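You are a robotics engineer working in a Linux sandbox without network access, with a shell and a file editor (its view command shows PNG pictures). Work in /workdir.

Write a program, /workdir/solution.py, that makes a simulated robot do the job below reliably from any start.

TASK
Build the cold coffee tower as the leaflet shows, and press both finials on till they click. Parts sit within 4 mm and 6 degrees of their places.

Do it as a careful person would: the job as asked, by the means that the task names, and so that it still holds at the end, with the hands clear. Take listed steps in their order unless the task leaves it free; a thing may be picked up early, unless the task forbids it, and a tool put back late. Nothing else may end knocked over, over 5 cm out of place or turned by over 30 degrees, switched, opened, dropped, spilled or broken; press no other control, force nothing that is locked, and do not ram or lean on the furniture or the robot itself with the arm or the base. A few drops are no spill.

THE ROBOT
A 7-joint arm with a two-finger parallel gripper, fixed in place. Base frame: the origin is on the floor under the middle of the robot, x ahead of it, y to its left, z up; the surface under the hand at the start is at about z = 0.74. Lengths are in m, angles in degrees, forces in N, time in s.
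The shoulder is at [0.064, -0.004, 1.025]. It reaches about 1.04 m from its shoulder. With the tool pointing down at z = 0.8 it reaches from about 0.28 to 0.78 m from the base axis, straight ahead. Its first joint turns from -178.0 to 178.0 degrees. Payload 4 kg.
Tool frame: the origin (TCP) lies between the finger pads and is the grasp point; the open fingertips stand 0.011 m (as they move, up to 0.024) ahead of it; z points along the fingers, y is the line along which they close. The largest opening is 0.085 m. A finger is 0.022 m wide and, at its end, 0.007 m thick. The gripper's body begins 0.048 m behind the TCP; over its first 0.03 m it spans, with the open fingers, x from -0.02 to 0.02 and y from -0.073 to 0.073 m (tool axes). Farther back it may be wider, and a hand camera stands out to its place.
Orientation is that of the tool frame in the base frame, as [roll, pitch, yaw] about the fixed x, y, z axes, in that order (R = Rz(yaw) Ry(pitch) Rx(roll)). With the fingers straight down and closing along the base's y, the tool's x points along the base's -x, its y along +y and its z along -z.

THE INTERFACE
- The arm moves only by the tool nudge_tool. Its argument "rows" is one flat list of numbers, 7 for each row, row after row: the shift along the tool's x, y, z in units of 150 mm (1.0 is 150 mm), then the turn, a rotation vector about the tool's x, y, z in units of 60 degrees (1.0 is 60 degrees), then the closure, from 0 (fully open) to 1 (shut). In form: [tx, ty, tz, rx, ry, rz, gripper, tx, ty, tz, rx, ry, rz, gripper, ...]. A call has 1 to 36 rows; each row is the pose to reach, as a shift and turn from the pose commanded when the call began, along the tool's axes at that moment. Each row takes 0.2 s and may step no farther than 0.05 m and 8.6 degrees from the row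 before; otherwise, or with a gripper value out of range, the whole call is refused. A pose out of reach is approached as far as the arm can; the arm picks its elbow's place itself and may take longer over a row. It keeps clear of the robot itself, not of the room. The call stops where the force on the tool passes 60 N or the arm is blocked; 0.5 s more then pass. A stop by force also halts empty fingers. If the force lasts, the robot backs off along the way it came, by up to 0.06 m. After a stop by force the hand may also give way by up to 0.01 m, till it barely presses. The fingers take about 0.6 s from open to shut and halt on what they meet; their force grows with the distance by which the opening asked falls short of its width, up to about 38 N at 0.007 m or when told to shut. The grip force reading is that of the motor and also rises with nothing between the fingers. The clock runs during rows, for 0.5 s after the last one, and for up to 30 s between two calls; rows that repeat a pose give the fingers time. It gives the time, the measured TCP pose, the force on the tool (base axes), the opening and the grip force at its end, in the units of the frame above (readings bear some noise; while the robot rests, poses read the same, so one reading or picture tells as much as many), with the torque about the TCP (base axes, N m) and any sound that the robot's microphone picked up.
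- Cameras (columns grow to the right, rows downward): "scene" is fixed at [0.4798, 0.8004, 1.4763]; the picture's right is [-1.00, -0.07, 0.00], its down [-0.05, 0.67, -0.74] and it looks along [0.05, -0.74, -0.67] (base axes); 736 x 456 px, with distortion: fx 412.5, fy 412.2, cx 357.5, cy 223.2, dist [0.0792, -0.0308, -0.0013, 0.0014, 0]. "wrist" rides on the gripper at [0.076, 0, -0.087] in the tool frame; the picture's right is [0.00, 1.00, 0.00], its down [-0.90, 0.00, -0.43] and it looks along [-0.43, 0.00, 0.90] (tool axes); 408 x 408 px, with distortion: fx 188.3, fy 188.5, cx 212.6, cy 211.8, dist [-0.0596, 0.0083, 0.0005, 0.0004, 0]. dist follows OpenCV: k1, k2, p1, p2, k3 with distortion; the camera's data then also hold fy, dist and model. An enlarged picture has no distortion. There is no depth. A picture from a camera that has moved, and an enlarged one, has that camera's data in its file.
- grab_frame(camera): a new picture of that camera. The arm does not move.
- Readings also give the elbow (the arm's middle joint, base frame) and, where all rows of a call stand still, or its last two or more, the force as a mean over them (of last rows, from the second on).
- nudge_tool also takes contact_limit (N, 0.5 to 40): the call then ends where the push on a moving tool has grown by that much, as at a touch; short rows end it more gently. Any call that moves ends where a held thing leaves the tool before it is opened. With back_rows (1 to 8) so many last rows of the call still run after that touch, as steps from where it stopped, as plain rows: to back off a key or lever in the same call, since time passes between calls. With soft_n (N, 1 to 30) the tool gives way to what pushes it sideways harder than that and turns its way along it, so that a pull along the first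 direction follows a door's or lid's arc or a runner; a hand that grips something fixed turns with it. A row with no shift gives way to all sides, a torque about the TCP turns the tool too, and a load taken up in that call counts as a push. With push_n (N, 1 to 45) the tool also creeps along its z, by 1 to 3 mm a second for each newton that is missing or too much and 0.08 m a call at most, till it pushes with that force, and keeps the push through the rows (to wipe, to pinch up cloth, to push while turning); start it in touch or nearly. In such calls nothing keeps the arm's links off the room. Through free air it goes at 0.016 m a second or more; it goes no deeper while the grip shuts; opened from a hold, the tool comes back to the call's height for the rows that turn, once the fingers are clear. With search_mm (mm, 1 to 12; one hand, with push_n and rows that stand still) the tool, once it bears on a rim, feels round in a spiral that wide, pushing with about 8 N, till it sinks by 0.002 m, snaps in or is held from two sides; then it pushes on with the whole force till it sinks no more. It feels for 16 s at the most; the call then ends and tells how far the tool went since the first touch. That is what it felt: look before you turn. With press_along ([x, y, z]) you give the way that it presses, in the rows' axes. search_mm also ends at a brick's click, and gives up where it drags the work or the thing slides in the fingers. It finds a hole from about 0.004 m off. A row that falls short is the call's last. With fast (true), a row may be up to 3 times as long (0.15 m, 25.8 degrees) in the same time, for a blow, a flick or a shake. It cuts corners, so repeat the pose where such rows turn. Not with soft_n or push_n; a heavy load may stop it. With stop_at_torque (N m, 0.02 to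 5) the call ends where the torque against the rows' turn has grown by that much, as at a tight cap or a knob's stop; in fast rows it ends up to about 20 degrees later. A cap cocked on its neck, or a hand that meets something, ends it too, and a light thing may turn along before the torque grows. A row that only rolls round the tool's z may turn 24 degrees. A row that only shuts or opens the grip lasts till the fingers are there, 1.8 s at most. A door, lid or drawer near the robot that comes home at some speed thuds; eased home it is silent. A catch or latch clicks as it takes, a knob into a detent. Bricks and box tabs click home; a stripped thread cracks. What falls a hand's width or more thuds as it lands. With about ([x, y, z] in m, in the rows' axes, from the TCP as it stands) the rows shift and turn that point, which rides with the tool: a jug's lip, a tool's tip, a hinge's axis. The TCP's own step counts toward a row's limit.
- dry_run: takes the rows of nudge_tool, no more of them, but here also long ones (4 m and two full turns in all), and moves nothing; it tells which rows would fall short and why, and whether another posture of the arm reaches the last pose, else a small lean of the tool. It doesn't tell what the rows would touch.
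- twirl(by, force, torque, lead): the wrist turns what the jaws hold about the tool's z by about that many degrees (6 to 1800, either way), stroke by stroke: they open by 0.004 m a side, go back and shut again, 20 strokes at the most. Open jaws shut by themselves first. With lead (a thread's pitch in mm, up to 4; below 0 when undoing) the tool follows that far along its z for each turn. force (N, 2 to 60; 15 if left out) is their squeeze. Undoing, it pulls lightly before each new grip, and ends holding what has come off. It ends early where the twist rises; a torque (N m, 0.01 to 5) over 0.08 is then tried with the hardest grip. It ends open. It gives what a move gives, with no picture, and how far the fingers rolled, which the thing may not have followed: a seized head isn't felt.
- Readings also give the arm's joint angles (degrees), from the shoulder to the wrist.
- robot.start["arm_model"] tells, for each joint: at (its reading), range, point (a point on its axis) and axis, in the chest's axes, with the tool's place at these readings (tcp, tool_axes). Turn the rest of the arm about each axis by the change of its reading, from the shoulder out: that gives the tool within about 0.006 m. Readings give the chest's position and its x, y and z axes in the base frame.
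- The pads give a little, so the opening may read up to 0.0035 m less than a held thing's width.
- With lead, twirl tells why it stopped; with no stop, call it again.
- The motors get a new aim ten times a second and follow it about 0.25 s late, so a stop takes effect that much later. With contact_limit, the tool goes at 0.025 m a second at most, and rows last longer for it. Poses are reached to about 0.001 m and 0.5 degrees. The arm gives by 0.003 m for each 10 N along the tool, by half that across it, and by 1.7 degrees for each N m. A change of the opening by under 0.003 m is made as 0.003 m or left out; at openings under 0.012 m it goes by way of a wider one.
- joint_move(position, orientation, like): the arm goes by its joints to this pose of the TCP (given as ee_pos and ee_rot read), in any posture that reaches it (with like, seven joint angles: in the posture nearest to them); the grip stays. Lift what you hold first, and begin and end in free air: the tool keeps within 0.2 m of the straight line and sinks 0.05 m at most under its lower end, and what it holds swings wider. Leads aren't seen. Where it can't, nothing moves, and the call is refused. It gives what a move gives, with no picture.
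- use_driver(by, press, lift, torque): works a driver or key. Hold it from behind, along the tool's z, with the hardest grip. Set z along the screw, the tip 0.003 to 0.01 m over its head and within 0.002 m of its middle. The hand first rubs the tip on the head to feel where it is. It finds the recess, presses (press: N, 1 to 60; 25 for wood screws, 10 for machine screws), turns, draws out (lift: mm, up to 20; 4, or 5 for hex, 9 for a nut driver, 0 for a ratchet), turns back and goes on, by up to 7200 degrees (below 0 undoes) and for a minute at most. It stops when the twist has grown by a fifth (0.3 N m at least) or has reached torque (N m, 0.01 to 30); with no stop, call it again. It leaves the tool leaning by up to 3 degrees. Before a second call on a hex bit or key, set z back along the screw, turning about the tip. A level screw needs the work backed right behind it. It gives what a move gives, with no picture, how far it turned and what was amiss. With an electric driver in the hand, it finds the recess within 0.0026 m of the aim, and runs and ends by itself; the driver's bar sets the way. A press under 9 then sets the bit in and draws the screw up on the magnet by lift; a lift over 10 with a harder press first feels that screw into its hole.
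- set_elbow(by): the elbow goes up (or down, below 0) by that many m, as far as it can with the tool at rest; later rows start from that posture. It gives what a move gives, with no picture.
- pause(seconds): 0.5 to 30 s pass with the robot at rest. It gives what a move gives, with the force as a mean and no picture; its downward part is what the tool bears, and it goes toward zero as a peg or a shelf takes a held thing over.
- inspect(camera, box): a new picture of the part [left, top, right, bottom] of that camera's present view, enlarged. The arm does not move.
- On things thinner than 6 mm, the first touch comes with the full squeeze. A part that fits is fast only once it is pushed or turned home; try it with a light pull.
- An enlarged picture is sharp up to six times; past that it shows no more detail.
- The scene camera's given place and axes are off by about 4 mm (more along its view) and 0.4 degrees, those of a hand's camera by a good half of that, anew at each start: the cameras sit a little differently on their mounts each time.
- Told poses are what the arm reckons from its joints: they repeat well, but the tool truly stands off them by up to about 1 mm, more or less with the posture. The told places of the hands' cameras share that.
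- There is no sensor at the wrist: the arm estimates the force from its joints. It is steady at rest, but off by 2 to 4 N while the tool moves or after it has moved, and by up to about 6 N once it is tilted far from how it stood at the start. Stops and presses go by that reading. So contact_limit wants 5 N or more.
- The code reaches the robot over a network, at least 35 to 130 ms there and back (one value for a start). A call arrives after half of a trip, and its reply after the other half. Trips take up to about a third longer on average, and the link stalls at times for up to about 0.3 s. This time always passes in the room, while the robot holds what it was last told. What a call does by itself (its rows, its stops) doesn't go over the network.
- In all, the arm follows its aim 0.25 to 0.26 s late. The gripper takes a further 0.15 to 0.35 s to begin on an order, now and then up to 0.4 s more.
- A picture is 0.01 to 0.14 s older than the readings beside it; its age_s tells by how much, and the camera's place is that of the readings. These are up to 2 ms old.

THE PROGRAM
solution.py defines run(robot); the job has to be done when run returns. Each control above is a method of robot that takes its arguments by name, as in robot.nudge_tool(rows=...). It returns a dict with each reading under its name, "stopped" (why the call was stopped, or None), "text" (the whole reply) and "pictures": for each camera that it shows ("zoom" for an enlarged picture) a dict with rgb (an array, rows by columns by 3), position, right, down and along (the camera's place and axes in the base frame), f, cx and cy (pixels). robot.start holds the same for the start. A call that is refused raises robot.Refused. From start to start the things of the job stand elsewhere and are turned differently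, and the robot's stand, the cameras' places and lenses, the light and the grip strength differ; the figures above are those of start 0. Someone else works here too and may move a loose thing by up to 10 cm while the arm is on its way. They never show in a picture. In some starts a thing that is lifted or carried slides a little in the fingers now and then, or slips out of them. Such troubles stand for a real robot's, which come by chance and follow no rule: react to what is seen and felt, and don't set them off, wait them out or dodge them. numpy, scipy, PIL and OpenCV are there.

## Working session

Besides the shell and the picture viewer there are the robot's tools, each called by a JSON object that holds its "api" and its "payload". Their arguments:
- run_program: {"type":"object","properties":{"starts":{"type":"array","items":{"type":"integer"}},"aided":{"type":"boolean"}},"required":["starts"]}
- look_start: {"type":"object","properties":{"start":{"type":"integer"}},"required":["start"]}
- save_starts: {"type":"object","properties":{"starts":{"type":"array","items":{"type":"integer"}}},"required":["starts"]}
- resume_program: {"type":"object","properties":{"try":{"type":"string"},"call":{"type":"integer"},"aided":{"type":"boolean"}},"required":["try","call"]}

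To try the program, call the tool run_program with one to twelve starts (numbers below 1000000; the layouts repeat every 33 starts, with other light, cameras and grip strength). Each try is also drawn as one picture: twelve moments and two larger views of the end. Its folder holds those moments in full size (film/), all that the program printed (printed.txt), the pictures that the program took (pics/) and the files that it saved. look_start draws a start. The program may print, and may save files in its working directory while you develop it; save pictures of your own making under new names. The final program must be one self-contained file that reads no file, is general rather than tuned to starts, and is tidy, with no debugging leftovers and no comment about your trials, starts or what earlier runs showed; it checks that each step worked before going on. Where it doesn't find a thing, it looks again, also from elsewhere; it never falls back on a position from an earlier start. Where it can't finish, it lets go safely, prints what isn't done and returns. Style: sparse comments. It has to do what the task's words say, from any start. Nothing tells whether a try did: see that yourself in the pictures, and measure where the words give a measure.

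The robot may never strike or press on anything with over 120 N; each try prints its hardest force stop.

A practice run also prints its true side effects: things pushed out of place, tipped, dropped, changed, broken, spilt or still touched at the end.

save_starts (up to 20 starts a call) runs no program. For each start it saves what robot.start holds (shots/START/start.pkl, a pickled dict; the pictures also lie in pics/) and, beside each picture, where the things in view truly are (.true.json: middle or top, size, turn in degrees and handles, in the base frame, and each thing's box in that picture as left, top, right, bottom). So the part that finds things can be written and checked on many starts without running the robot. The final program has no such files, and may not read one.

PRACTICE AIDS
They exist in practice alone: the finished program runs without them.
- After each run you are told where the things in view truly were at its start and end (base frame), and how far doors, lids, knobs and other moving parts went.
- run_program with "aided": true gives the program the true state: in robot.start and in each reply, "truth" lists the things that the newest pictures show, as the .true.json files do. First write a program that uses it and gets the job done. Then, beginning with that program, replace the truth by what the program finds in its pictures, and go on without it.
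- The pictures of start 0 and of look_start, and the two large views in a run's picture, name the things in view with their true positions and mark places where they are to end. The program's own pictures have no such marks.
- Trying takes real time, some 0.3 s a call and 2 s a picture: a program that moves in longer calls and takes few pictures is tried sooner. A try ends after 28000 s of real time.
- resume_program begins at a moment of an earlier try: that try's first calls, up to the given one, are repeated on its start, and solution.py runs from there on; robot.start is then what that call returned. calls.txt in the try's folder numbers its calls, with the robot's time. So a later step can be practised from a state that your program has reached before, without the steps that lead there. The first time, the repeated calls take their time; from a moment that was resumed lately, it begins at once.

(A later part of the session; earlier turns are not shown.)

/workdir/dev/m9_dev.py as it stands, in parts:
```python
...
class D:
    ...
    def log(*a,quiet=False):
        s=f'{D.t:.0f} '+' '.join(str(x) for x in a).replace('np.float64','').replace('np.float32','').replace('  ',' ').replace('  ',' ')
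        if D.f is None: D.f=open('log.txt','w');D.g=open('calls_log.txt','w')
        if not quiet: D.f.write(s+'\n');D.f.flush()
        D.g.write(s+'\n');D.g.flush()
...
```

{"api": "run_program", "payload": {"starts": [39,36,37,38,40,43,44,46,47,49,51,52], "aided": true}}

```text
start 39: the program ran to its end; ended at 728 s after 408 calls; force stops 0; side effects: none; picture: runs/018_start39/film.png
truly, at the start (base frame, m): tower base middle [0.442, -0.061, 0.76], turned 2.0 degrees; medium post middle [0.549, 0.21, 0.812], turned -92.0 degrees; medium post middle [0.547, 0.16, 0.812], turned -92.0 degrees; tower shelf middle [0.39, 0.071, 0.746], turned 0.0 degrees; short post middle [0.582, -0.142, 0.78], turned -41.0 degrees; short post middle [0.64, 0.351, 0.78], turned -9.0 degrees; tower shelf middle [0.401, 0.152, 0.746], turned -1.0 degrees; long post middle [0.552, 0.31, 0.824], turned -92.0 degrees; long post middle [0.55, 0.26, 0.824], turned -92.0 degrees; tower shelf middle [0.387, 0.228, 0.746], turned -1.0 degrees; small carafe middle [0.288, -0.236, 0.776], turned 57.0 degrees; china funnel middle [0.283, -0.143, 0.766], turned 133.0 degrees; amber beaker middle [0.541, -0.291, 0.795], turned 68.0 degrees; grounds basket middle [0.395, -0.282, 0.768], turned 170.0 degrees; spreader disc middle [0.305, -0.342, 0.748], turned -176.0 degrees; drip valve middle [0.391, -0.388, 0.764], turned -129.0 degrees
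truly, at the end (base frame, m): tower base middle [0.442, -0.061, 0.76], turned 2.0 degrees; medium post middle [0.512, -0.058, 0.822], turned -92.0 degrees; medium post middle [0.372, -0.064, 0.822], turned -87.0 degrees; tower shelf middle [0.442, -0.061, 0.858], turned 2.0 degrees; short post middle [0.372, -0.064, 0.904], turned -57.0 degrees; short post middle [0.512, -0.059, 0.904], turned -14.0 degrees; tower shelf middle [0.441, -0.062, 1.047], turned 2.0 degrees; long post middle [0.512, -0.059, 0.998], turned -141.0 degrees; long post middle [0.372, -0.065, 0.998], turned -170.0 degrees; tower shelf middle [0.442, -0.062, 0.92], turned 2.0 degrees; small carafe middle [0.442, -0.061, 0.798], turned 63.0 degrees; china funnel middle [0.442, -0.061, 0.864], turned 146.0 degrees; amber beaker middle [0.442, -0.063, 0.949], turned 65.0 degrees; grounds basket middle [0.442, -0.064, 0.971], turned -176.0 degrees; spreader disc middle [0.441, -0.065, 1.001], turned -163.0 degrees; drip valve middle [0.441, -0.062, 1.05], turned -114.0 degrees

start 36: the program ran to its end; ended at 687 s after 393 calls; force stops 0; side effects: none; picture: runs/018_start36/film.png
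truly, at the start (base frame, m): tower base middle [0.486, -0.105, 0.76], turned -95.0 degrees; medium post middle [0.555, 0.224, 0.812], turned -76.0 degrees; medium post middle [0.567, 0.175, 0.812], turned -76.0 degrees; tower shelf middle [0.39, 0.055, 0.746], turned -2.0 degrees; short post middle [0.326, 0.131, 0.792], turned -151.0 degrees; short post middle [0.64, -0.028, 0.78], turned 155.0 degrees; tower shelf middle [0.384, 0.138, 0.746], turned 5.0 degrees; long post middle [0.531, 0.321, 0.824], turned -76.0 degrees; long post middle [0.543, 0.272, 0.824], turned -76.0 degrees; tower shelf middle [0.34, 0.233, 0.746], turned 0.0 degrees; small carafe middle [0.407, -0.28, 0.776], turned -103.0 degrees; china funnel middle [0.412, -0.373, 0.766], turned 130.0 degrees; amber beaker middle [0.617, -0.104, 0.778], turned 103.0 degrees; grounds basket middle [0.302, -0.372, 0.768], turned 146.0 degrees; spreader disc middle [0.376, -0.501, 0.748], turned -34.0 degrees; drip valve middle [0.625, -0.561, 0.764], turned -129.0 degrees
truly, at the end (base frame, m): tower base middle [0.486, -0.105, 0.76], turned -95.0 degrees; medium post middle [0.492, -0.035, 0.822], turned -87.0 degrees; medium post middle [0.48, -0.175, 0.822], turned -85.0 degrees; tower shelf middle [0.487, -0.105, 1.047], turned -95.0 degrees; short post middle [0.492, -0.035, 0.904], turned -146.0 degrees; short post middle [0.481, -0.175, 0.904], turned 147.0 degrees; tower shelf middle [0.487, -0.105, 0.92], turned -95.0 degrees; long post middle [0.492, -0.035, 0.998], turned -80.0 degrees; long post middle [0.481, -0.175, 0.998], turned -86.0 degrees; tower shelf middle [0.487, -0.105, 0.858], turned -95.0 degrees; small carafe middle [0.486, -0.104, 0.798], turned -91.0 degrees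; china funnel middle [0.487, -0.105, 0.864], turned 133.0 degrees; amber beaker middle [0.488, -0.105, 0.949], turned 121.0 degrees; grounds basket middle [0.489, -0.105, 0.971], turned 152.0 degrees; spreader disc middle [0.489, -0.105, 1.001], turned -20.0 degrees; drip valve middle [0.488, -0.105, 1.05], turned -125.0 degrees
solution.py:1638: UserWarning: Gimbal lock detected. Setting third angle to zero since it is not possible to uniquely determine all angles.
  if any(self.travel(T, q) for T, q in self.lookouts(shifted(plan.pose, EZ * rise), plan.q, marks)[:2]):

start 37: the program ran to its end; ended at 665 s after 394 calls; force stops 0; side effects: none; picture: runs/018_start37/film.png
truly, at the start (base frame, m): tower base middle [0.532, -0.082, 0.76], turned 169.0 degrees; medium post middle [0.704, 0.167, 0.812], turned -83.0 degrees; medium post middle [0.71, 0.117, 0.812], turned -83.0 degrees; tower shelf middle [0.537, 0.06, 0.746], turned -3.0 degrees; short post middle [0.588, 0.064, 0.792], turned 122.0 degrees; short post middle [0.482, 0.055, 0.792], turned -71.0 degrees; tower shelf middle [0.485, 0.137, 0.746], turned 1.0 degrees; long post middle [0.693, 0.266, 0.824], turned -83.0 degrees; long post middle [0.699, 0.216, 0.824], turned -83.0 degrees; tower shelf middle [0.456, 0.423, 0.746], turned 79.0 degrees; small carafe middle [0.56, -0.25, 0.776], turned -93.0 degrees; china funnel middle [0.444, -0.253, 0.766], turned -93.0 degrees; amber beaker middle [0.589, -0.432, 0.778], turned 11.0 degrees; grounds basket middle [0.471, -0.541, 0.768], turned -160.0 degrees; spreader disc middle [0.803, -0.401, 0.748], turned 70.0 degrees; drip valve middle [0.773, -0.124, 0.764], turned -89.0 degrees
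truly, at the end (base frame, m): tower base middle [0.533, -0.082, 0.76], turned 169.0 degrees; medium post middle [0.464, -0.068, 0.822], turned -77.0 degrees; medium post middle [0.601, -0.096, 0.822], turned -103.0 degrees; tower shelf middle [0.532, -0.082, 0.92], turned -11.0 degrees; short post middle [0.601, -0.096, 0.904], turned 120.0 degrees; short post middle [0.464, -0.068, 0.904], turned -96.0 degrees; tower shelf middle [0.533, -0.082, 1.047], turned -12.0 degrees; long post middle [0.464, -0.068, 0.998], turned -138.0 degrees; long post middle [0.602, -0.096, 0.998], turned -125.0 degrees; tower shelf middle [0.532, -0.082, 0.858], turned -12.0 degrees; small carafe middle [0.532, -0.083, 0.798], turned -59.0 degrees; china funnel middle [0.531, -0.083, 0.864], turned -87.0 degrees; amber beaker middle [0.532, -0.083, 0.949], turned 79.0 degrees; grounds basket middle [0.532, -0.084, 0.971], turned -96.0 degrees; spreader disc middle [0.533, -0.084, 1.001], turned 111.0 degrees; drip valve middle [0.533, -0.083, 1.05], turned -129.0 degrees
solution.py:1638: UserWarning: Gimbal lock detected. Setting third angle to zero since it is not possible to uniquely determine all angles.
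  if any(self.travel(T, q) for T, q in self.lookouts(shifted(plan.pose, EZ * rise), plan.q, marks)[:2]):

start 38: the program ran to its end; ended at 711 s after 393 calls; force stops 0; side effects: none; picture: runs/018_start38/film.png
truly, at the start (base frame, m): tower base middle [0.461, -0.127, 0.76], turned -88.0 degrees; medium post middle [0.544, 0.208, 0.812], turned -83.0 degrees; medium post middle [0.55, 0.159, 0.812], turned -83.0 degrees; tower shelf middle [0.302, 0.07, 0.746], turned -2.0 degrees; short post middle [0.427, 0.16, 0.792], turned -179.0 degrees; short post middle [0.349, 0.267, 0.763], turned 98.0 degrees; tower shelf middle [0.341, 0.153, 0.746], turned 4.0 degrees; long post middle [0.532, 0.308, 0.824], turned -83.0 degrees; long post middle [0.538, 0.258, 0.824], turned -83.0 degrees; tower shelf middle [0.314, 0.269, 0.746], turned 8.0 degrees; small carafe middle [0.237, -0.166, 0.776], turned -148.0 degrees; china funnel middle [0.603, -0.375, 0.766], turned -153.0 degrees; amber beaker middle [0.484, -0.587, 0.778], turned -165.0 degrees; grounds basket middle [0.274, -0.531, 0.768], turned -172.0 degrees; spreader disc middle [0.352, -0.417, 0.748], turned -159.0 degrees; drip valve middle [0.381, -0.301, 0.764], turned -35.0 degrees
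truly, at the end (base frame, m): tower base middle [0.461, -0.127, 0.76], turned -88.0 degrees; medium post middle [0.458, -0.057, 0.822], turned -141.0 degrees; medium post middle [0.463, -0.197, 0.822], turned -172.0 degrees; tower shelf middle [0.46, -0.127, 0.858], turned -88.0 degrees; short post middle [0.464, -0.196, 0.904], turned 169.0 degrees; short post middle [0.458, -0.057, 0.904], turned 58.0 degrees; tower shelf middle [0.46, -0.126, 1.047], turned -87.0 degrees; long post middle [0.458, -0.057, 0.998], turned -156.0 degrees; long post middle [0.464, -0.197, 0.998], turned -160.0 degrees; tower shelf middle [0.461, -0.126, 0.92], turned -88.0 degrees; small carafe middle [0.46, -0.125, 0.798], turned -156.0 degrees; china funnel middle [0.46, -0.127, 0.864], turned -94.0 degrees; amber beaker middle [0.461, -0.126, 0.949], turned -172.0 degrees; grounds basket middle [0.461, -0.126, 0.971], turned -91.0 degrees; spreader disc middle [0.461, -0.127, 1.001], turned -149.0 degrees; drip valve middle [0.46, -0.126, 1.05], turned 20.0 degrees

start 40: the program ran to its end; ended at 701 s after 410 calls; force stops 0; side effects: none; picture: runs/018_start40/film.png
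truly, at the start (base frame, m): tower base middle [0.52, -0.11, 0.76], turned -90.0 degrees; medium post middle [0.626, 0.214, 0.812], turned -79.0 degrees; medium post middle [0.636, 0.165, 0.812], turned -79.0 degrees; tower shelf middle [0.411, 0.071, 0.746], turned 168.0 degrees; short post middle [0.43, 0.335, 0.78], turned -54.0 degrees; short post middle [0.511, 0.15, 0.78], turned -163.0 degrees; tower shelf middle [0.37, -0.081, 0.746], turned -65.0 degrees; long post middle [0.607, 0.312, 0.824], turned -79.0 degrees; long post middle [0.617, 0.263, 0.824], turned -79.0 degrees; tower shelf middle [0.391, 0.175, 0.746], turned -2.0 degrees; small carafe middle [0.492, -0.32, 0.776], turned -91.0 degrees; china funnel middle [0.681, -0.214, 0.766], turned -158.0 degrees; amber beaker middle [0.417, -0.488, 0.778], turned -153.0 degrees; grounds basket middle [0.468, -0.619, 0.768], turned -35.0 degrees; spreader disc middle [0.382, -0.541, 0.748], turned 103.0 degrees; drip valve middle [0.748, -0.468, 0.764], turned -64.0 degrees
truly, at the end (base frame, m): tower base middle [0.52, -0.11, 0.76], turned -90.0 degrees; medium post middle [0.52, -0.04, 0.822], turned -133.0 degrees; medium post middle [0.52, -0.18, 0.822], turned -90.0 degrees; tower shelf middle [0.521, -0.11, 0.92], turned 90.0 degrees; short post middle [0.52, -0.041, 0.904], turned -87.0 degrees; short post middle [0.52, -0.18, 0.904], turned -168.0 degrees; tower shelf middle [0.521, -0.111, 1.047], turned -90.0 degrees; long post middle [0.52, -0.041, 0.998], turned -85.0 degrees; long post middle [0.52, -0.18, 0.998], turned -106.0 degrees; tower shelf middle [0.521, -0.11, 0.858], turned -90.0 degrees; small carafe middle [0.52, -0.11, 0.798], turned -83.0 degrees; china funnel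 middle [0.521, -0.111, 0.864], turned 113.0 degrees; amber beaker middle [0.522, -0.111, 0.949], turned -143.0 degrees; grounds basket middle [0.521, -0.113, 0.971], turned 55.0 degrees; spreader disc middle [0.521, -0.113, 1.001], turned 176.0 degrees; drip valve middle [0.748, -0.468, 0.764], turned -64.0 degrees
funnel: stopped in row 4: the held thing left the tool; the commanded pose is now the measured one
short post: the held thing left the tool; the commanded pose is now the measured one
short post: a move was refused: it found no way there; nothing moved
finial: the finial does not go home
finial: no place to set the finial down
finial: no place to set the finial down
finial: no place to set the finial down
finial: no place to set the finial down
finial: no place to set the finial down
finial: no place to set the finial down
finial: no place to set the finial down
finial: no place to set the finial down
finial: no place to set the finial down
finial: no place to set the finial down
finial: no place to set the finial down
finial: no place to set the finial down
finial: no place to set the finial down
finial: no place to set the finial down
STUCK the finial failed too often

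start 43: the program ran to its end; ended at 712 s after 406 calls; force stops 0; side effects: none; picture: runs/018_start43/film.png
truly, at the start (base frame, m): tower base middle [0.632, 0.078, 0.76], turned 4.0 degrees; medium post middle [0.653, 0.345, 0.812], turned -96.0 degrees; medium post middle [0.648, 0.296, 0.812], turned -96.0 degrees; tower shelf middle [0.426, 0.008, 0.746], turned 83.0 degrees; short post middle [0.513, 0.416, 0.792], turned 129.0 degrees; short post middle [0.386, 0.119, 0.78], turned 10.0 degrees; tower shelf middle [0.49, 0.345, 0.746], turned 0.0 degrees; long post middle [0.664, 0.445, 0.824], turned -96.0 degrees; long post middle [0.659, 0.395, 0.824], turned -96.0 degrees; tower shelf middle [0.47, 0.441, 0.746], turned -12.0 degrees; small carafe middle [0.394, -0.135, 0.776], turned -172.0 degrees; china funnel middle [0.846, -0.284, 0.766], turned 38.0 degrees; amber beaker middle [0.416, 0.056, 0.79], turned -174.0 degrees; grounds basket middle [0.789, -0.157, 0.768], turned -92.0 degrees; spreader disc middle [0.51, -0.414, 0.748], turned 76.0 degrees; drip valve middle [0.429, -0.347, 0.764], turned -35.0 degrees
truly, at the end (base frame, m): tower base middle [0.632, 0.078, 0.76], turned 4.0 degrees; medium post middle [0.702, 0.083, 0.822], turned -128.0 degrees; medium post middle [0.562, 0.074, 0.822], turned -147.0 degrees; tower shelf middle [0.632, 0.078, 1.047], turned -177.0 degrees; short post middle [0.562, 0.074, 0.904], turned 92.0 degrees; short post middle [0.702, 0.083, 0.904], turned 29.0 degrees; tower shelf middle [0.632, 0.078, 0.858], turned 4.0 degrees; long post middle [0.702, 0.082, 0.998], turned -139.0 degrees; long post middle [0.562, 0.074, 0.998], turned -126.0 degrees; tower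 shelf middle [0.632, 0.078, 0.92], turned -176.0 degrees; small carafe middle [0.631, 0.078, 0.798], turned -128.0 degrees; china funnel middle [0.632, 0.078, 0.864], turned 99.0 degrees; amber beaker middle [0.632, 0.078, 0.949], turned 156.0 degrees; grounds basket middle [0.633, 0.077, 0.971], turned -94.0 degrees; spreader disc middle [0.633, 0.076, 1.001], turned 155.0 degrees; drip valve middle [0.633, 0.078, 1.05], turned 42.0 degrees

start 44: the program ran to its end; ended at 725 s after 415 calls; force stops 0; side effects: none; picture: runs/018_start44/film.png
truly, at the start (base frame, m): tower base middle [0.52, -0.06, 0.76], turned -90.0 degrees; medium post middle [0.659, 0.22, 0.812], turned -86.0 degrees; medium post middle [0.662, 0.17, 0.812], turned -86.0 degrees; tower shelf middle [0.365, 0.02, 0.746], turned 73.0 degrees; short post middle [0.615, -0.05, 0.78], turned -97.0 degrees; short post middle [0.679, 0.388, 0.78], turned 91.0 degrees; tower shelf middle [0.505, 0.493, 0.746], turned 12.0 degrees; long post middle [0.653, 0.32, 0.824], turned -86.0 degrees; long post middle [0.656, 0.27, 0.824], turned -86.0 degrees; tower shelf middle [0.384, 0.303, 0.746], turned -59.0 degrees; small carafe middle [0.461, -0.24, 0.776], turned -78.0 degrees; china funnel middle [0.438, -0.379, 0.766], turned -126.0 degrees; amber beaker middle [0.379, -0.083, 0.778], turned -94.0 degrees; grounds basket middle [0.335, -0.163, 0.768], turned -9.0 degrees; spreader disc middle [0.704, -0.392, 0.748], turned 26.0 degrees; drip valve middle [0.481, -0.598, 0.764], turned 25.0 degrees
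truly, at the end (base frame, m): tower base middle [0.52, -0.06, 0.76], turned -90.0 degrees; medium post middle [0.52, 0.01, 0.822], turned -78.0 degrees; medium post middle [0.52, -0.13, 0.822], turned -152.0 degrees; tower shelf middle [0.521, -0.06, 1.047], turned 90.0 degrees; short post middle [0.52, -0.13, 0.904], turned -106.0 degrees; short post middle [0.521, 0.01, 0.904], turned 22.0 degrees; tower shelf middle [0.521, -0.059, 0.92], turned -90.0 degrees; long post middle [0.521, 0.01, 0.998], turned -69.0 degrees; long post middle [0.52, -0.13, 0.998], turned -90.0 degrees; tower shelf middle [0.521, -0.061, 0.858], turned -90.0 degrees; small carafe middle [0.519, -0.059, 0.798], turned -69.0 degrees; china funnel middle [0.522, -0.06, 0.864], turned -60.0 degrees; amber beaker middle [0.521, -0.059, 0.949], turned -107.0 degrees; grounds basket middle [0.521, -0.058, 0.971], turned -12.0 degrees; spreader disc middle [0.522, -0.059, 1.001], turned 92.0 degrees; drip valve middle [0.521, -0.059, 1.05], turned 77.0 degrees
long post: the tower is not as it was

start 46: the program ran to its end; ended at 1051 s after 610 calls; force stops 0; side effects: none; picture: runs/018_start46/film.png
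truly, at the start (base frame, m): tower base middle [0.49, -0.013, 0.76], turned -87.0 degrees; medium post middle [0.561, 0.322, 0.812], turned -91.0 degrees; medium post middle [0.559, 0.272, 0.812], turned -91.0 degrees; tower shelf middle [0.354, 0.147, 0.746], turned -6.0 degrees; short post middle [0.603, 0.122, 0.78], turned 110.0 degrees; short post middle [0.352, 0.314, 0.78], turned 57.0 degrees; tower shelf middle [0.355, 0.241, 0.746], turned -1.0 degrees; long post middle [0.563, 0.422, 0.824], turned -91.0 degrees; long post middle [0.562, 0.372, 0.824], turned -91.0 degrees; tower shelf middle [0.385, 0.456, 0.746], turned -105.0 degrees; small carafe middle [0.344, -0.089, 0.776], turned -10.0 degrees; china funnel middle [0.633, -0.389, 0.758], turned -75.0 degrees; amber beaker middle [0.621, -0.246, 0.778], turned 9.0 degrees; grounds basket middle [0.359, 0.03, 0.768], turned -120.0 degrees; spreader disc middle [0.479, -0.541, 0.748], turned 176.0 degrees; drip valve middle [0.354, -0.376, 0.764], turned -112.0 degrees
truly, at the end (base frame, m): tower base middle [0.49, -0.013, 0.76], turned -87.0 degrees; medium post middle [0.487, 0.057, 0.822], turned -97.0 degrees; medium post middle [0.494, -0.083, 0.822], turned -160.0 degrees; tower shelf middle [0.491, -0.013, 1.047], turned -87.0 degrees; short post middle [0.494, -0.083, 0.904], turned 74.0 degrees; short post middle [0.488, 0.057, 0.904], turned -3.0 degrees; tower shelf middle [0.491, -0.014, 0.92], turned -88.0 degrees; long post middle [0.488, 0.057, 0.998], turned -163.0 degrees; long post middle [0.494, -0.083, 0.998], turned -141.0 degrees; tower shelf middle [0.491, -0.014, 0.858], turned -87.0 degrees; small carafe middle [0.489, -0.014, 0.798], turned 32.0 degrees; china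 funnel middle [0.491, -0.014, 0.864], turned 51.0 degrees; amber beaker middle [0.491, -0.014, 0.949], turned 4.0 degrees; grounds basket middle [0.491, -0.015, 0.971], turned -90.0 degrees; spreader disc middle [0.491, -0.016, 1.001], turned -141.0 degrees; drip valve middle [0.491, -0.014, 1.05], turned -105.0 degrees
flask: a move was refused: it found no way there; nothing moved
flask: a move was refused: it found no way there; nothing moved
flask: a move was refused: it found no way there; nothing moved
flask: a move was refused: it found no way there; nothing moved
flask: a move was refused: it found no way there; nothing moved
flask: a move was refused: it found no way there; nothing moved
flask: a move was refused: it found no way there; nothing moved
flask: a move was refused: it found no way there; nothing moved
flask: a move was refused: it found no way there; nothing moved
flask: a move was refused: it found no way there; nothing moved
flask: a move was refused: it found no way there; nothing moved
STUCK the flask failed too often

start 47: the program ran to its end; ended at 677 s after 385 calls; force stops 0; side effects: none; picture: runs/018_start47/film.png
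truly, at the start (base frame, m): tower base middle [0.387, -0.07, 0.76], turned 166.0 degrees; medium post middle [0.609, 0.263, 0.812], turned -96.0 degrees; medium post middle [0.604, 0.214, 0.812], turned -96.0 degrees; tower shelf middle [0.395, 0.097, 0.746], turned 12.0 degrees; short post middle [0.266, 0.104, 0.78], turned -25.0 degrees; short post middle [0.419, 0.353, 0.792], turned 136.0 degrees; tower shelf middle [0.338, 0.203, 0.746], turned 6.0 degrees; long post middle [0.619, 0.363, 0.824], turned -96.0 degrees; long post middle [0.614, 0.313, 0.824], turned -96.0 degrees; tower shelf middle [0.445, 0.328, 0.746], turned -23.0 degrees; small carafe middle [0.592, -0.013, 0.776], turned 165.0 degrees; china funnel middle [0.462, -0.24, 0.766], turned -75.0 degrees; amber beaker middle [0.466, -0.465, 0.778], turned -85.0 degrees; grounds basket middle [0.346, -0.234, 0.768], turned -93.0 degrees; spreader disc middle [0.654, -0.323, 0.748], turned -69.0 degrees; drip valve middle [0.659, -0.208, 0.764], turned 166.0 degrees
truly, at the end (base frame, m): tower base middle [0.387, -0.07, 0.76], turned 166.0 degrees; medium post middle [0.319, -0.053, 0.822], turned -78.0 degrees; medium post middle [0.455, -0.086, 0.822], turned -165.0 degrees; tower shelf middle [0.386, -0.07, 0.858], turned -14.0 degrees; short post middle [0.319, -0.053, 0.904], turned -32.0 degrees; short post middle [0.455, -0.086, 0.904], turned 130.0 degrees; tower shelf middle [0.387, -0.07, 1.047], turned -13.0 degrees; long post middle [0.319, -0.053, 0.998], turned 147.0 degrees; long post middle [0.455, -0.086, 0.998], turned -134.0 degrees; tower shelf middle [0.387, -0.07, 0.92], turned -14.0 degrees; small carafe middle [0.385, -0.069, 0.798], turned -169.0 degrees;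 china funnel middle [0.385, -0.071, 0.864], turned -65.0 degrees; amber beaker middle [0.387, -0.071, 0.949], turned -96.0 degrees; grounds basket middle [0.386, -0.071, 0.971], turned -39.0 degrees; spreader disc middle [0.387, -0.071, 1.001], turned -108.0 degrees; drip valve middle [0.387, -0.071, 1.05], turned 129.0 degrees

start 49: the program ran to its end; ended at 625 s after 380 calls; force stops 0; side effects: none; picture: runs/018_start49/film.png
truly, at the start (base frame, m): tower base middle [0.51, -0.02, 0.76], turned -173.0 degrees; medium post middle [0.555, 0.305, 0.812], turned -90.0 degrees; medium post middle [0.555, 0.255, 0.812], turned -90.0 degrees; tower shelf middle [0.39, 0.128, 0.746], turned 9.0 degrees; short post middle [0.597, 0.26, 0.78], turned -109.0 degrees; short post middle [0.614, 0.138, 0.78], turned -122.0 degrees; tower shelf middle [0.383, 0.273, 0.746], turned 30.0 degrees; long post middle [0.555, 0.405, 0.824], turned -90.0 degrees; long post middle [0.555, 0.355, 0.824], turned -90.0 degrees; tower shelf middle [0.565, 0.518, 0.746], turned -164.0 degrees; small carafe middle [0.327, -0.094, 0.776], turned -168.0 degrees; china funnel middle [0.28, 0.026, 0.766], turned 8.0 degrees; amber beaker middle [0.314, -0.336, 0.778], turned -76.0 degrees; grounds basket middle [0.438, -0.147, 0.768], turned 3.0 degrees; spreader disc middle [0.67, -0.335, 0.748], turned 113.0 degrees; drip valve middle [0.425, -0.395, 0.764], turned 2.0 degrees
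truly, at the end (base frame, m): tower base middle [0.51, -0.02, 0.76], turned -173.0 degrees; medium post middle [0.441, -0.029, 0.822], turned -172.0 degrees; medium post middle [0.58, -0.011, 0.822], turned -145.0 degrees; tower shelf middle [0.511, -0.019, 0.92], turned 7.0 degrees; short post middle [0.58, -0.011, 0.904], turned -136.0 degrees; short post middle [0.441, -0.028, 0.904], turned -117.0 degrees; tower shelf middle [0.511, -0.02, 0.858], turned 7.0 degrees; long post middle [0.581, -0.011, 0.998], turned -119.0 degrees; long post middle [0.441, -0.029, 0.998], turned -137.0 degrees; tower shelf middle [0.51, -0.019, 1.047], turned -173.0 degrees; small carafe middle [0.509, -0.02, 0.798], turned -132.0 degrees; china funnel middle [0.511, -0.019, 0.864], turned -34.0 degrees; amber beaker middle [0.512, -0.02, 0.949], turned -70.0 degrees; grounds basket middle [0.512, -0.021, 0.971], turned -12.0 degrees; spreader disc middle [0.512, -0.021, 1.001], turned 117.0 degrees; drip valve middle [0.425, -0.395, 0.764], turned 2.0 degrees
basket: the basket is not where it was
finial: stopped in row 6: the held thing left the tool; the commanded pose is now the measured one
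finial: a move was refused: it found no way there; nothing moved
finial: a move was refused: it found no way there; nothing moved
finial: a move was refused: it found no way there; nothing moved
finial: a move was refused: it found no way there; nothing moved
finial: a move was refused: it found no way there; nothing moved
finial: a move was refused: it found no way there; nothing moved
finial: a move was refused: it found no way there; nothing moved
finial: a move was refused: it found no way there; nothing moved
finial: a move was refused: it found no way there; nothing moved
finial: a move was refused: it found no way there; nothing moved
finial: a move was refused: it found no way there; nothing moved
finial: a move was refused: it found no way there; nothing moved
finial: a move was refused: it found no way there; nothing moved
finial: a move was refused: it found no way there; nothing moved
finial: a move was refused: it found no way there; nothing moved
finial: a move was refused: it found no way there; nothing moved
STUCK the finial failed too often

start 51: the program ran to its end; ended at 713 s after 427 calls; force stops 0; side effects: none; picture: runs/018_start51/film.png
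truly, at the start (base frame, m): tower base middle [0.577, -0.074, 0.76], turned 27.0 degrees; medium post middle [0.667, 0.223, 0.812], turned -76.0 degrees; medium post middle [0.679, 0.175, 0.812], turned -76.0 degrees; tower shelf middle [0.485, 0.09, 0.746], turned 0.0 degrees; short post middle [0.518, 0.185, 0.792], turned -151.0 degrees; short post middle [0.459, 0.078, 0.792], turned -164.0 degrees; tower shelf middle [0.473, 0.191, 0.746], turned -1.0 degrees; long post middle [0.642, 0.32, 0.824], turned -76.0 degrees; long post middle [0.655, 0.272, 0.824], turned -76.0 degrees; tower shelf middle [0.448, 0.469, 0.746], turned 93.0 degrees; small carafe middle [0.394, -0.049, 0.776], turned -123.0 degrees; china funnel middle [0.574, -0.484, 0.758], turned -100.0 degrees; amber beaker middle [0.441, -0.422, 0.778], turned -140.0 degrees; grounds basket middle [0.542, -0.319, 0.768], turned 94.0 degrees; spreader disc middle [0.43, -0.271, 0.748], turned -175.0 degrees; drip valve middle [0.506, -0.536, 0.764], turned -26.0 degrees
truly, at the end (base frame, m): tower base middle [0.577, -0.074, 0.76], turned 27.0 degrees; medium post middle [0.639, -0.043, 0.822], turned -107.0 degrees; medium post middle [0.514, -0.106, 0.822], turned -63.0 degrees; tower shelf middle [0.577, -0.075, 0.92], turned 27.0 degrees; short post middle [0.639, -0.043, 0.904], turned 168.0 degrees; short post middle [0.515, -0.106, 0.904], turned 177.0 degrees; tower shelf middle [0.578, -0.074, 1.047], turned 26.0 degrees; long post middle [0.64, -0.043, 0.998], turned -131.0 degrees; long post middle [0.515, -0.106, 0.998], turned -139.0 degrees; tower shelf middle [0.577, -0.075, 0.858], turned 27.0 degrees; small carafe middle [0.576, -0.075, 0.798], turned -121.0 degrees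; china funnel middle [0.577, -0.075, 0.864], turned -86.0 degrees; amber beaker middle [0.578, -0.075, 0.949], turned -69.0 degrees; grounds basket middle [0.578, -0.076, 0.971], turned 139.0 degrees; spreader disc middle [0.578, -0.075, 1.001], turned 178.0 degrees; drip valve middle [0.578, -0.075, 1.05], turned 47.0 degrees
carafe: something has been moved
finial: a move was refused: it found no way there; nothing moved

start 52: the program ran to its end; ended at 745 s after 448 calls; force stops 0; side effects: none; picture: runs/018_start52/film.png
truly, at the start (base frame, m): tower base middle [0.567, -0.068, 0.76], turned 5.0 degrees; medium post middle [0.592, 0.199, 0.812], turned -92.0 degrees; medium post middle [0.59, 0.149, 0.812], turned -92.0 degrees; tower shelf middle [0.426, 0.093, 0.746], turned 1.0 degrees; short post middle [0.565, 0.4, 0.78], turned 127.0 degrees; short post middle [0.335, 0.275, 0.78], turned -68.0 degrees; tower shelf middle [0.409, 0.182, 0.746], turned 3.0 degrees; long post middle [0.594, 0.299, 0.824], turned -92.0 degrees; long post middle [0.593, 0.249, 0.824], turned -92.0 degrees; tower shelf middle [0.39, 0.376, 0.746], turned -176.0 degrees; small carafe middle [0.319, -0.308, 0.776], turned -16.0 degrees; china funnel middle [0.394, -0.041, 0.766], turned 65.0 degrees; amber beaker middle [0.353, -0.365, 0.767], turned -158.0 degrees; grounds basket middle [0.51, -0.33, 0.768], turned 14.0 degrees; spreader disc middle [0.392, -0.462, 0.748], turned -179.0 degrees; drip valve middle [0.69, -0.3, 0.764], turned 23.0 degrees
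truly, at the end (base frame, m): tower base middle [0.567, -0.068, 0.76], turned 5.0 degrees; medium post middle [0.637, -0.062, 0.822], turned -137.0 degrees; medium post middle [0.498, -0.074, 0.822], turned -131.0 degrees; tower shelf middle [0.567, -0.069, 1.047], turned 5.0 degrees; short post middle [0.498, -0.074, 0.904], turned 102.0 degrees; short post middle [0.637, -0.062, 0.904], turned -82.0 degrees; tower shelf middle [0.567, -0.069, 0.92], turned 5.0 degrees; long post middle [0.637, -0.063, 0.998], turned -156.0 degrees; long post middle [0.498, -0.074, 0.998], turned -157.0 degrees; tower shelf middle [0.568, -0.068, 0.858], turned -175.0 degrees; small carafe middle [0.567, -0.068, 0.798], turned -12.0 degrees; china funnel middle [0.568, -0.069, 0.864], turned 94.0 degrees; amber beaker middle [0.567, -0.069, 0.949], turned 127.0 degrees; grounds basket middle [0.568, -0.07, 0.971], turned 14.0 degrees; spreader disc middle [0.568, -0.07, 1.001], turned -89.0 degrees; drip valve middle [0.568, -0.069, 1.05], turned 69.0 degrees
basket: stopped in row 4: the held thing left the tool; the commanded pose is now the measured one
finial: stopped in row 4: the held thing left the tool; the commanded pose is now the measured one
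```

```bash
cd /workdir
cat > dev/sum.sh <<'E'
for d in runs/$1_start*; do echo "== ${d#*_start} $(grep -E '^[0-9]+ END' $d/log.txt)"; grep -E "TROUBLE|text|STUCK|Trace|Error|False|POSTURE|moved|absent|search" $d/log.txt | grep -v "heard: snap$" | grep -v "TROUBLE.*left the tool" | sed 's/; the commanded pose is now the measured one//' | cut -c1-150 | uniq -f1 | head -${2:-12}; done
E
bash dev/sum.sh 018; cat /tmp/job.txt | cut -c1-200
```

```text
== 36 687 END 20 2 real 1195 cpu 92
11 POSTURE [ -1. -0. -0. 106. -9. 71. 72.] [ 10. -0. 11. 107. -9. 71. 73.]
14 POSTURE [-34. 1. -0. 105. -9. 72. 78.] [ -7. 0. 27. 106. -10. 72. 78.]
526 POSTURE [ -36. -1. -1. 66. -17. 84. -152.] [ -28. -1. 7. 66. -17. 84. -152.]
== 37 665 END 20 2 real 1188 cpu 93
19 POSTURE [ -1. -0. -0. 106. -9. 71. 72.] [-20. 0. -20. 106. -8. 71. 72.]
627 POSTURE [-18. 1. 0. 87. 24. 91. -88.] [ -8. 1. 11. 87. 24. 91. -88.]
== 38 711 END 20 2 real 1174 cpu 88
19 POSTURE [ -1. -0. -0. 106. -9. 71. 72.] [-18. 0. -18. 106. -9. 71. 72.]
705 POSTURE [-65. -1. -1. 83. -30. 99. -27.] [-54. -1. 10. 83. -30. 99. -28.]
== 39 728 END 20 2 real 1214 cpu 109
20 POSTURE [ -1. -0. -0. 106. -9. 71. 72.] [-20. 0. -19. 106. -9. 71. 72.]
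128  moved early finial
728 POSTURE [-92. 1. -1. 103. -39. 105. 11.] [-63. 0. 29. 104. -39. 105. 11.]
== 40 700 END 15 0 real 1189 cpu 94
11 POSTURE [ -1. -0. -0. 106. -9. 71. 72.] [ 6. -1. 7. 107. -9. 71. 72.]
14 POSTURE [-34. 1. -0. 105. -9. 72. 78.] [-11. 0. 23. 106. -9. 72. 78.]
196  text: stopped in row 4: the held thing left the tool
205 POSTURE [ -89. -3. -2. 137. -54. 67. -116.] [ -76. -3. 10. 137. -53. 66. -117.]
312  text: heard: thud | stopped: the held thing left the tool
338 TROUBLE a move was refused: it found no way there; nothing moved
687 TROUBLE the finial does not go home
687 TROUBLE no place to set the finial down
687 STUCK the finial failed too often
697  text: heard: thud
== 43 712 END 20 2 real 1217 cpu 93
13 POSTURE [ -1. -0. -0. 106. -9. 71. 72.] [-20. 0. -20. 106. -8. 71. 72.]
585  pressed [-0.3 0.8 -1.5] [-2.2 -1.3 11.8] False
712 POSTURE [-13. 0. -1. 82. -21. 76. -73.] [ -6. 0. 6. 81. -21. 77. -72.]
== 44 724 END 20 2 real 1237 cpu 106
11 POSTURE [ -1. -0. -0. 106. -9. 71. 72.] [ 11. -1. 11. 107. -9. 71. 72.]
14 POSTURE [-34. 1. -0. 105. -9. 72. 78.] [ -7. 0. 28. 106. -9. 72. 78.]
436 TROUBLE the tower is not as it was
724 POSTURE [ 24. -1. 1. 78. 24. 92. 114.] [ 10. 0. -14. 78. 24. 92. 115.]
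== 46 1051 END 18 2 real 1689 cpu 146
19 POSTURE [ -1. -0. -0. 106. -9. 71. 72.] [-18. 0. -18. 106. -9. 71. 72.]
494 POSTURE [ 59. 2. -1. 111. 3. 58. -16.] [ 48. 2. -12. 111. 3. 58. -16.]
641 TROUBLE a move was refused: it found no way there; nothing moved
1051 STUCK the flask failed too often
== 47 677 END 20 2 real 1178 cpu 91
11 POSTURE [ -1. -0. -0. 106. -9. 71. 72.] [ 11. -1. 12. 107. -9. 71. 72.]
14 POSTURE [-34. 1. -0. 105. -9. 72. 78.] [ -6. 0. 28. 106. -10. 72. 78.]
295 POSTURE [-12. 2. -0. 116. 0. 63. -2.] [ -6. 2. 6. 116. -0. 62. -1.]
== 49 609 END 16 1 real 1118 cpu 111
18 POSTURE [ -1. -0. -0. 106. -9. 71. 72.] [-18. 0. -18. 106. -9. 71. 72.]
344 TROUBLE the basket is not where it was
522  text: stopped in row 6: the held thing left the tool
552 TROUBLE a move was refused: it found no way there; nothing moved
609 STUCK the finial failed too often
== 51 713 END 20 2 real 1277 cpu 106
19 POSTURE [ -1. -0. -0. 106. -9. 71. 72.] [-20. 0. -20. 106. -9. 71. 72.]
75  absent carafe [ 0.395 -0.05 0.776] 2.45 602
75 TROUBLE something has been moved
517 TROUBLE a move was refused: it found no way there; nothing moved
568  pressed [ 0.3 0.3 -1.7] [-1.6 0.4 16.1] False
== 52 745 END 20 2 real 1291 cpu 105
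10 POSTURE [ -1. -0. -0. 106. -9. 71. 72.] [ 6. -0. 7. 107. -9. 71. 72.]
13 POSTURE [-34. 1. -0. 105. -9. 72. 78.] [-11. 0. 24. 106. -9. 72. 78.]
350  text: stopped in row 4: the held thing left the tool
408 POSTURE [ 9. 2. -2. 86. 26. 68. -50.] [ 2. 3. -9. 85. 27. 69. -51.]
597  text: heard: thud | stopped in row 4: the held thing left the tool
0 cpu 54 sim 499 jm 42 arm 0.039 15 
<string>:1342: UserWarning: Gimbal lock detected. Setting third angle to zero since it is not possible to uniquely determine all angles.
<string>:1639: UserWarning: Gimbal lock detected. Setting third angle to zero since it is not possible to uniquely determine all angles.
<string>:1639: UserWarning: Gimbal lock detected. Setting third angle to zero since it is not possible to uniquely determine all angles.
1 cpu 85 sim 525 jm 47 arm 0.033 19 
2 cpu 261 sim 517 jm 41 arm 0.045 18 
3 cpu 286 sim 516 jm 42 arm 0.047 15 
4 cpu 92 sim 499 jm 42 arm 0.033 19 
5 cpu 56 sim 530 jm 43 arm 0.051 17 
6 cpu 72 sim 550 jm 47 arm 0.032 19 down finial@1;  moved early finial
7 cpu 39 sim 517 jm 44 arm 0.049 14 
8 cpu 64 sim 525 jm 48 arm 0.035 15 
9 cpu 50 sim 533 jm 42 arm 0.039 14 
10 cpu 56 sim 508 jm 42 arm 0.167 15 
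11 cpu 79 sim 506 jm 42 arm 0.057 15 
12 cpu 55 sim 580 jm 49 arm 0.038 15 down short post@7
13 cpu 46 sim 524 jm 43 arm 0.067 10 
14 cpu 45 sim 509 jm 41 arm 0.036 17 
15 cpu 110 sim 513 jm 45 arm 0.041 8 
16 cpu 77 sim 509 jm 42 arm 0.075 10 
17 cpu 45 sim 517 jm 41 arm 0.068 17 
18 cpu 57 sim 498 jm 42 arm 0.117 15 
19 cpu 53 sim 519 jm 43 arm 0.175 4 
20 cpu 60 sim 529 jm 42 arm 0.061 8 
21 cpu 64 sim 523 jm 41 arm 0.07 10 
22 cpu 50 sim 523 jm 41 arm 0.046 17 
23 cpu 45 sim 495 jm 42 arm 0.054 19 
24 cpu 54 sim 523 jm 41 arm 0.062 14 
25 cpu 46 sim 509 jm 43 arm 0.052 8 
26 cpu 47 sim 522 jm 40 arm 0.023 16 
27 cpu 61 sim 559 jm 45 arm 0.037 19 down beaker@9
28 cpu 46 sim 521 jm 45 arm 0.055 14 
29 cpu 54 sim 505 jm 42 arm 0.039 17 
30 cpu 44 sim 529 jm 44 arm 0.077 15 
31 cpu 68 sim 520 jm 44 arm 0.061 14 
32 cpu 58 sim 523 jm 42 arm 0.04 16 
```

```bash
cd /workdir; for s in 40 46 49 51; do echo == $s; grep -m1 -B6 -A3 "TROUBLE a move was refused" runs/018_start$s/calls_log.txt | cut -c1-190; done
```

```text
== 40
332  presence short post s0.38 g3.0 n6627 v54 true(-0.0 1.2 0.1) tilt 90/90
333  call 1 rows err (-0.0 0.1 0.1 0.2 -0.0 -0.2) F [-2.4 1.1 -1.6] gap 0.036 q [ 27. 51. 4. 75. 4. 64. -148.] [0.554 0.194 0.8 ]
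335  call 9 rows 8 err (-0.4 -0.2 -0.1 0.2 -0.0 -0.2) F [ 0. 0.4 -2.6] gap 0.036 q [ 27. 53. 4. 77. 4. 59. -148.] [0.55 0.188 0.768]
337  call 1 rows err (-0.4 -0.3 -0.2 -0.3 -0.1 -0.3) F [-1.3 2. -1.6] gap 0.0216 q [ 26. 54. 4. 77. 4. 60. -148.] [0.55 0.188 0.768]
337  gap 0.0216 (-0.4 -0.3 -0.2 -0.3 -0.1 -0.3)
338  call 6 rows err (-0.6 0.6 -0.1 0.1 -0.0 0.3) F [ 0.2 1.5 -2.3] gap 0.0216 q [ 26. 50. 3. 76. 5. 64. -149.] [0.55 0.188 0.808]
338 TROUBLE a move was refused: it found no way there; nothing moved
341  call 0 rows err (0.3 0.6 -0.0 -0.1 0.1 -0.1) F [ 0.2 1.2 -3.8] gap 0.0216 q [ 47. 44. 3. 75. 8. 69. -139.] [0.459 0.345 0.868]
342  call 4 rows err (0.3 -0.2 0.4 0.2 -0.1 0.1) F [-0.1 1.9 -2.2] gap 0.0216 q [ 48. 49. 3. 78. 8. 61. -140.] [0.46 0.345 0.807]
342  view 55
== 46
634  presence flask s0.33 g2.7 n20795 v90
635  call 1 rows err (0.4 0.0 0.0 -0.1 0.1 0.1) F [ 0.2 3.7 -1.4] gap 0.0724 q [-82. 57. -8. 86. -53. 54. -70.] [ 0.394 -0.475 0.796]
638  call 9 rows 8 err (0.3 0.3 -0.2 -0.2 0.1 0.0) F [ 0.6 3.8 -1.3] gap 0.0724 q [-80. 60. -9. 86. -54. 51. -69.] [ 0.417 -0.469 0.774]
640  call 1 rows err (0.1 0.1 -0.3 0.0 0.3 0.0) F [ 1.9 3.6 -2.5] gap 0.057 q [-80. 59. -9. 86. -54. 50. -69.] [ 0.417 -0.469 0.774]
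640  gap 0.057 (0.1 0.1 -0.3 0.0 0.3 0.0)
641  call 6 rows err (0.4 -0.2 -0.4 0.1 0.4 -0.0) F [ 1.6 4.7 -5. ] gap 0.057 q [-80. 55. -8. 86. -53. 53. -73.] [ 0.417 -0.469 0.814]
641 TROUBLE a move was refused: it found no way there; nothing moved
645  call 0 rows err (0.2 0.4 0.0 0.0 0.1 -0.1) F [ 0.5 2.7 -2.3] gap 0.057 q [-69. 42. -6. 88. -19. 43. -44.] [ 0.374 -0.483 0.843]
645  view 91
645  grip s0.37 (-0.8 -0.1 0.8 -0.1 -0.1 -0.1) free s0.37 (-0.8 -0.1 0.8 -0.1 -0.1 -0.1) v91
== 49
545  call 2 rows err (0.2 -0.6 -0.5 0.1 0.1 0.2) F [ 1. 0.2 -1.2] gap 0.036 q [ 84. 54. 10. 89. 50. 47. -125.] [0.375 0.492 0.792]
548  call 10 rows 8 err (-0.1 0.1 -0.1 0.1 0.1 0.1) F [ 0.1 -0.1 -1.9] gap 0.036 q [ 83. 57. 12. 88. 51. 43. -126.] [0.397 0.488 0.767]
549  call 1 rows err (-0.1 -0.0 -0.2 0.2 0.1 0.1) F [ 0.1 0.1 -1.6] gap 0.0221 q [ 83. 57. 12. 88. 51. 43. -126.] [0.397 0.488 0.767]
549  gap 0.0221 (-0.1 -0.0 -0.2 0.2 0.1 0.1)
550  call 6 rows err (0.3 -0.3 -0.3 0.2 0.1 0.1) F [ 0.3 0.1 -1.9] gap 0.0221 q [ 82. 53. 11. 88. 50. 46. -122.] [0.397 0.489 0.807]
552  call 4 rows err (-0.9 -0.1 0.3 -0.0 -0.1 0.0) F [ 0.2 -0.5 -1.7] gap 0.0221 q [ 81. 47. 9. 87. 47. 52. -115.] [0.397 0.489 0.867]
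552 TROUBLE a move was refused: it found no way there; nothing moved
556  call 0 rows err (-0.4 -0.1 -0.1 -0.0 0.2 0.0) F [ 0. -1.6 -1.8] gap 0.0221 q [ 60. 53. 3. 73. 7. 71. -82.] [0.361 0.408 0.797]
558  call 0 rows err (-0.1 -0.3 0.5 0.0 -0.0 0.3) F [ 1.8 -0.1 -2.6] gap 0.0221 q [ 39. 60. -5. 58. -32. 90. -49.] [0.334 0.476 0.869]
560  call 4 rows err (0.0 0.5 0.6 0.1 -0.2 0.0) F [ 0.3 -1.1 -2.5] gap 0.0221 q [ 38. 65. -5. 59. -32. 85. -45.] [0.334 0.476 0.809]
== 51
511  presence finial s0.42 g3.5 n5334 v79
512  call 1 rows err (-0.2 0.0 -0.2 0.0 0.1 0.2) F [-3.5 1.6 3.1] gap 0.0359 q [65. 56. 3. 85. 39. 67. 39.] [0.434 0.318 0.79 ]
514  call 10 rows 8 err (0.4 0.1 0.0 0.0 0.1 0.2) F [-3.3 0.1 2.1] gap 0.0359 q [63. 58. 4. 87. 41. 63. 38.] [0.448 0.301 0.766]
516  call 1 rows err (0.5 0.0 0.3 0.1 0.1 0.2) F [-3.2 0. 2.1] gap 0.0218 q [63. 58. 4. 87. 41. 63. 38.] [0.448 0.3 0.766]
516  gap 0.0218 (0.5 0.0 0.3 0.1 0.1 0.2)
517  call 6 rows err (-0.1 0.6 -0.7 0.1 0.2 0.3) F [-2.6 0.2 0. ] gap 0.0218 q [63. 54. 4. 87. 40. 66. 41.] [0.448 0.301 0.807]
517 TROUBLE a move was refused: it found no way there; nothing moved
519  call 4 rows err (-0.2 -0.3 -0.6 -0.1 0.0 -0.1) F [-2. 1.4 -0.1] gap 0.0218 q [63. 48. 4. 86. 39. 71. 46.] [0.448 0.301 0.868]
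522  call 0 rows err (0.1 -0.3 -0.1 0.1 0.1 0.1) F [-0.3 -0.1 1.4] gap 0.0218 q [40. 50. -3. 82. 1. 73. 87.] [0.375 0.285 0.808]
525  call 0 rows err (-0.9 -0.3 -0.1 -0.1 0.1 -0.1) F [-2.4 1.2 0. ] gap 0.0218 q [ 18. 52. -8. 79. -37. 73. 130.] [0.431 0.369 0.869]
```

```bash
cd /workdir; export OMP_NUM_THREADS=1 OPENBLAS_NUM_THREADS=1; cat > /tmp/d.py <<'E'
import re,glob,numpy as np
R=[]
for d in glob.glob('runs/018_*'):
    times=[(float(l.split()[1]),l.split()[3]) for l in open(d+'/calls.txt') if l[0].isdigit()]
    moves=[(b[0]-a[0],b[1]) for a,b in zip([(0,'')]+times,times) if b[1] in('joint_move','nudge_tool')]
    L=[l for l in open(d+'/calls_log.txt') if ' call ' in l or 'refused' in l]
    print(d,len(moves),len(L),sum(m[1]=='joint_move' for m in moves),sum('call 0 ' in l for l in L))
E
python3 /tmp/d.py | head -4; sed -n 1,8p runs/018_start46/calls.txt;  grep -n "joint_move" runs/018_start46/calls.txt | sed -n 60,66p; grep -n " take flask" runs/018_start46/log.txt | head -5;grep -n " take finial" runs/018_start49/log.txt | head -5; sed -n '/STEP 15/,$p' runs/018_start40/log.txt | cut -c1-200 | uniq -f1
```

```text
runs/018_start44 314 314 63 63
runs/018_start49 271 287 61 61
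runs/018_start43 310 310 63 63
runs/018_start52 336 336 71 71
1 0.9 s nudge_tool
2 12.6 s joint_move
3 12.7 s inspect
4 15.0 s joint_move
5 15.0 s inspect
6 16.9 s joint_move
7 17.0 s inspect
8 17.1 s inspect
377:377 666.0 s joint_move
378:378 668.9 s joint_move
388:388 685.2 s joint_move
396:396 698.6 s joint_move
398:398 701.2 s joint_move
401:401 708.4 s joint_move
402:402 711.1 s joint_move
172:622  take flask c2.4 lean 45 [-2. 6. 85.] q [-81. 60. -10. 86. -54. 50. -69.]
179:659  take flask c1.2 lean 12 [ 1. 1. 66.] q [ -85. 66. -6. 74. -47. 74. -123.]
186:701  take flask c1.2 lean 12 [ 1. 1. 71.] q [ -94. 67. -6. 70. -47. 76. -126.]
194:745  take flask c1.2 lean 12 [ 2. 1. 71.] q [ -96. 64. -7. 78. -51. 70. -123.]
202:791  take flask c1.2 lean 12 [ 2. 0. 66.] q [ -97. 60. -9. 89. -57. 59. -121.]
149:503  take finial c3.8 lean 45 [ 0. 15. 29.] q [102. 48. 10. 134. 56. 36. 4.]
159:535  take finial c3.9 lean -45 [-0. 15. 29.] q [ 83. 57. 12. 89. 54. 43. -128.]
166:575  take finial c1.8 lean 0 [-0. 0. 30.] q [ 61. 50. 0. 84. -0. 46. -72.]
178:609  take finial c5.0 lean 45 [ 0. 15. 30.] q [101. 52. 15. 138. 80. 33. -10.]
180:609  take finial c5.0 lean 45 [ 0. 15. 30.] q [101. 52. 15. 138. 80. 33. -10.]
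593 STEP 15 finial real 999 cpu 80
593  seek ['finial'] [0.332 0.368 0.752] 0.04187999515348362
602  found finial [0.334 0.369 0.75 ] 69 0.18 3.76 0.19 6705
602  seek ['finial'] [0.753 0.387 0.751] 0.04187999515348362
612  found finial [0.753 0.387 0.749] 89 0.32 4.1 0.03 6799
612  take finial c3.9 lean -55 [ 1. 15. 26.] q [ 67. 41. 6. 110. 20. 26. -88.]
620  relocate finial s0.21 [-0.7 -0.5 0. ] 0.3deg v94
622  relocate finial s0.20 [-0.6 0.7 0. ] 9.5deg v95
630  draw in [0.11 0. 0. ] 0.06
641  put c0.9 q [-54. 33. -3. 80. -49. 91. -61.]
641  grip s0.15 (-0.0 -0.0 -0.2 -0.0 -0.1 0.0) free s0.25 (1.3 -0.1 1.0 0.0 -9.0 0.0) v96
641  tower (0.4 1.3 -1.3 -0.1) [0.2 0.1] long0.29/37 disc0.18/26 bask0.00/0 shel0.47/373 beak0.00/0
645  inserted [ 0.1 -0.1 20.7] [0.1 1.6 1.1] touch
646  inserted [-0. -0.3 20. ] [-0.2 0.9 0.1] touch
649  put c0.8 q [-50. 30. -3. 78. -42. 89. -67.]
649  grip s0.22 (-0.9 0.0 -1.1 0.0 -0.1 -0.0) free s0.24 (-1.5 0.0 -1.5 -0.0 2.9 0.0) v97
649  tower (-0.1 0.2 -1.6 0.0) [0.2 0.1] long0.29/38 disc0.29/38 bask0.33/14 shel0.49/387 beak0.00/0
652  inserted [-0. -0.2 20.7] [0.5 2.6 1.5] touch
654  inserted [ 0.9 -0.2 20.4] [-0.2 1.6 -0.7] touch
656  put c1.3 q [-50. 30. -3. 78. -42. 89. -67.]
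656  grip s0.23 (-0.2 0.0 -0.5 -0.0 0.1 0.0) free s0.24 (-0.5 0.0 -0.9 -0.0 1.9 -0.0) v98
656  tower (-0.1 0.1 -1.3 -0.0) [0.1 0. ] long0.32/38 disc0.21/36 bask0.23/12 shel0.50/388 beak0.00/0
660  inserted [-0.7 0.3 20.8] [ 0.5 0.3 -0.1] touch
662  inserted [-0.2 -0. 20.9] [-0.2 1.8 0.6] touch
665  put c1.6 q [-52. 22. -3. 91. -47. 76. -72.]
665  grip s0.22 (0.1 -0.0 -0.2 0.0 0.2 -0.0) free s0.23 (-0.3 -0.0 -0.6 0.0 2.3 -0.0) v99
665  tower (0.0 0.0 -1.1 0.1) [ 0. -0.1] long0.27/37 disc0.15/27 bask0.00/0 shel0.48/303 beak0.00/0
668  inserted [ 0.3 0.4 20.7] [-2.4 2.6 0.7] touch
670  inserted [ 0.4 -0.1 20.3] [-1.7 2.6 1.2] touch
672  put c1.6 q [-52. 22. -3. 91. -47. 76. -72.]
672  grip s0.19 (-0.4 0.0 -0.5 0.0 0.1 -0.0) free s0.24 (-1.0 0.0 -0.8 0.0 3.6 -0.0) v100
672  tower (0.0 -0.3 -1.3 -0.0) [ 0. -0.] long0.28/37 disc0.11/28 bask0.00/0 shel0.48/304 beak0.00/0
676  inserted [ 0.2 0.4 20.8] [2. 0.8 0.7] touch
678  inserted [ 0.3 -0.6 20.2] [-0.3 0.3 0.6] touch
680  put c2.5 q [-52. 22. -3. 91. -47. 76. -72.]
680  grip s0.18 (-0.3 0.0 -0.4 -0.0 0.1 0.0) free s0.25 (-1.6 0.0 -0.6 -0.0 6.4 0.0) v101
680  tower (-0.1 -0.2 -1.4 0.0) [-0. -0.] long0.30/37 disc0.17/25 bask0.00/0 shel0.49/303 beak0.00/0
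684  inserted [ 0.5 0.1 19.4] [ 0.2 0.9 -0.5] touch
686  inserted [ 0.2 -0.2 19.2] [-0.4 2.1 0.4] touch
687 TROUBLE the finial does not go home
687 TROUBLE no place to set the finial down
687 STUCK the finial failed too often
697  text: heard: thud
700 END 15 0 real 1189 cpu 94
```

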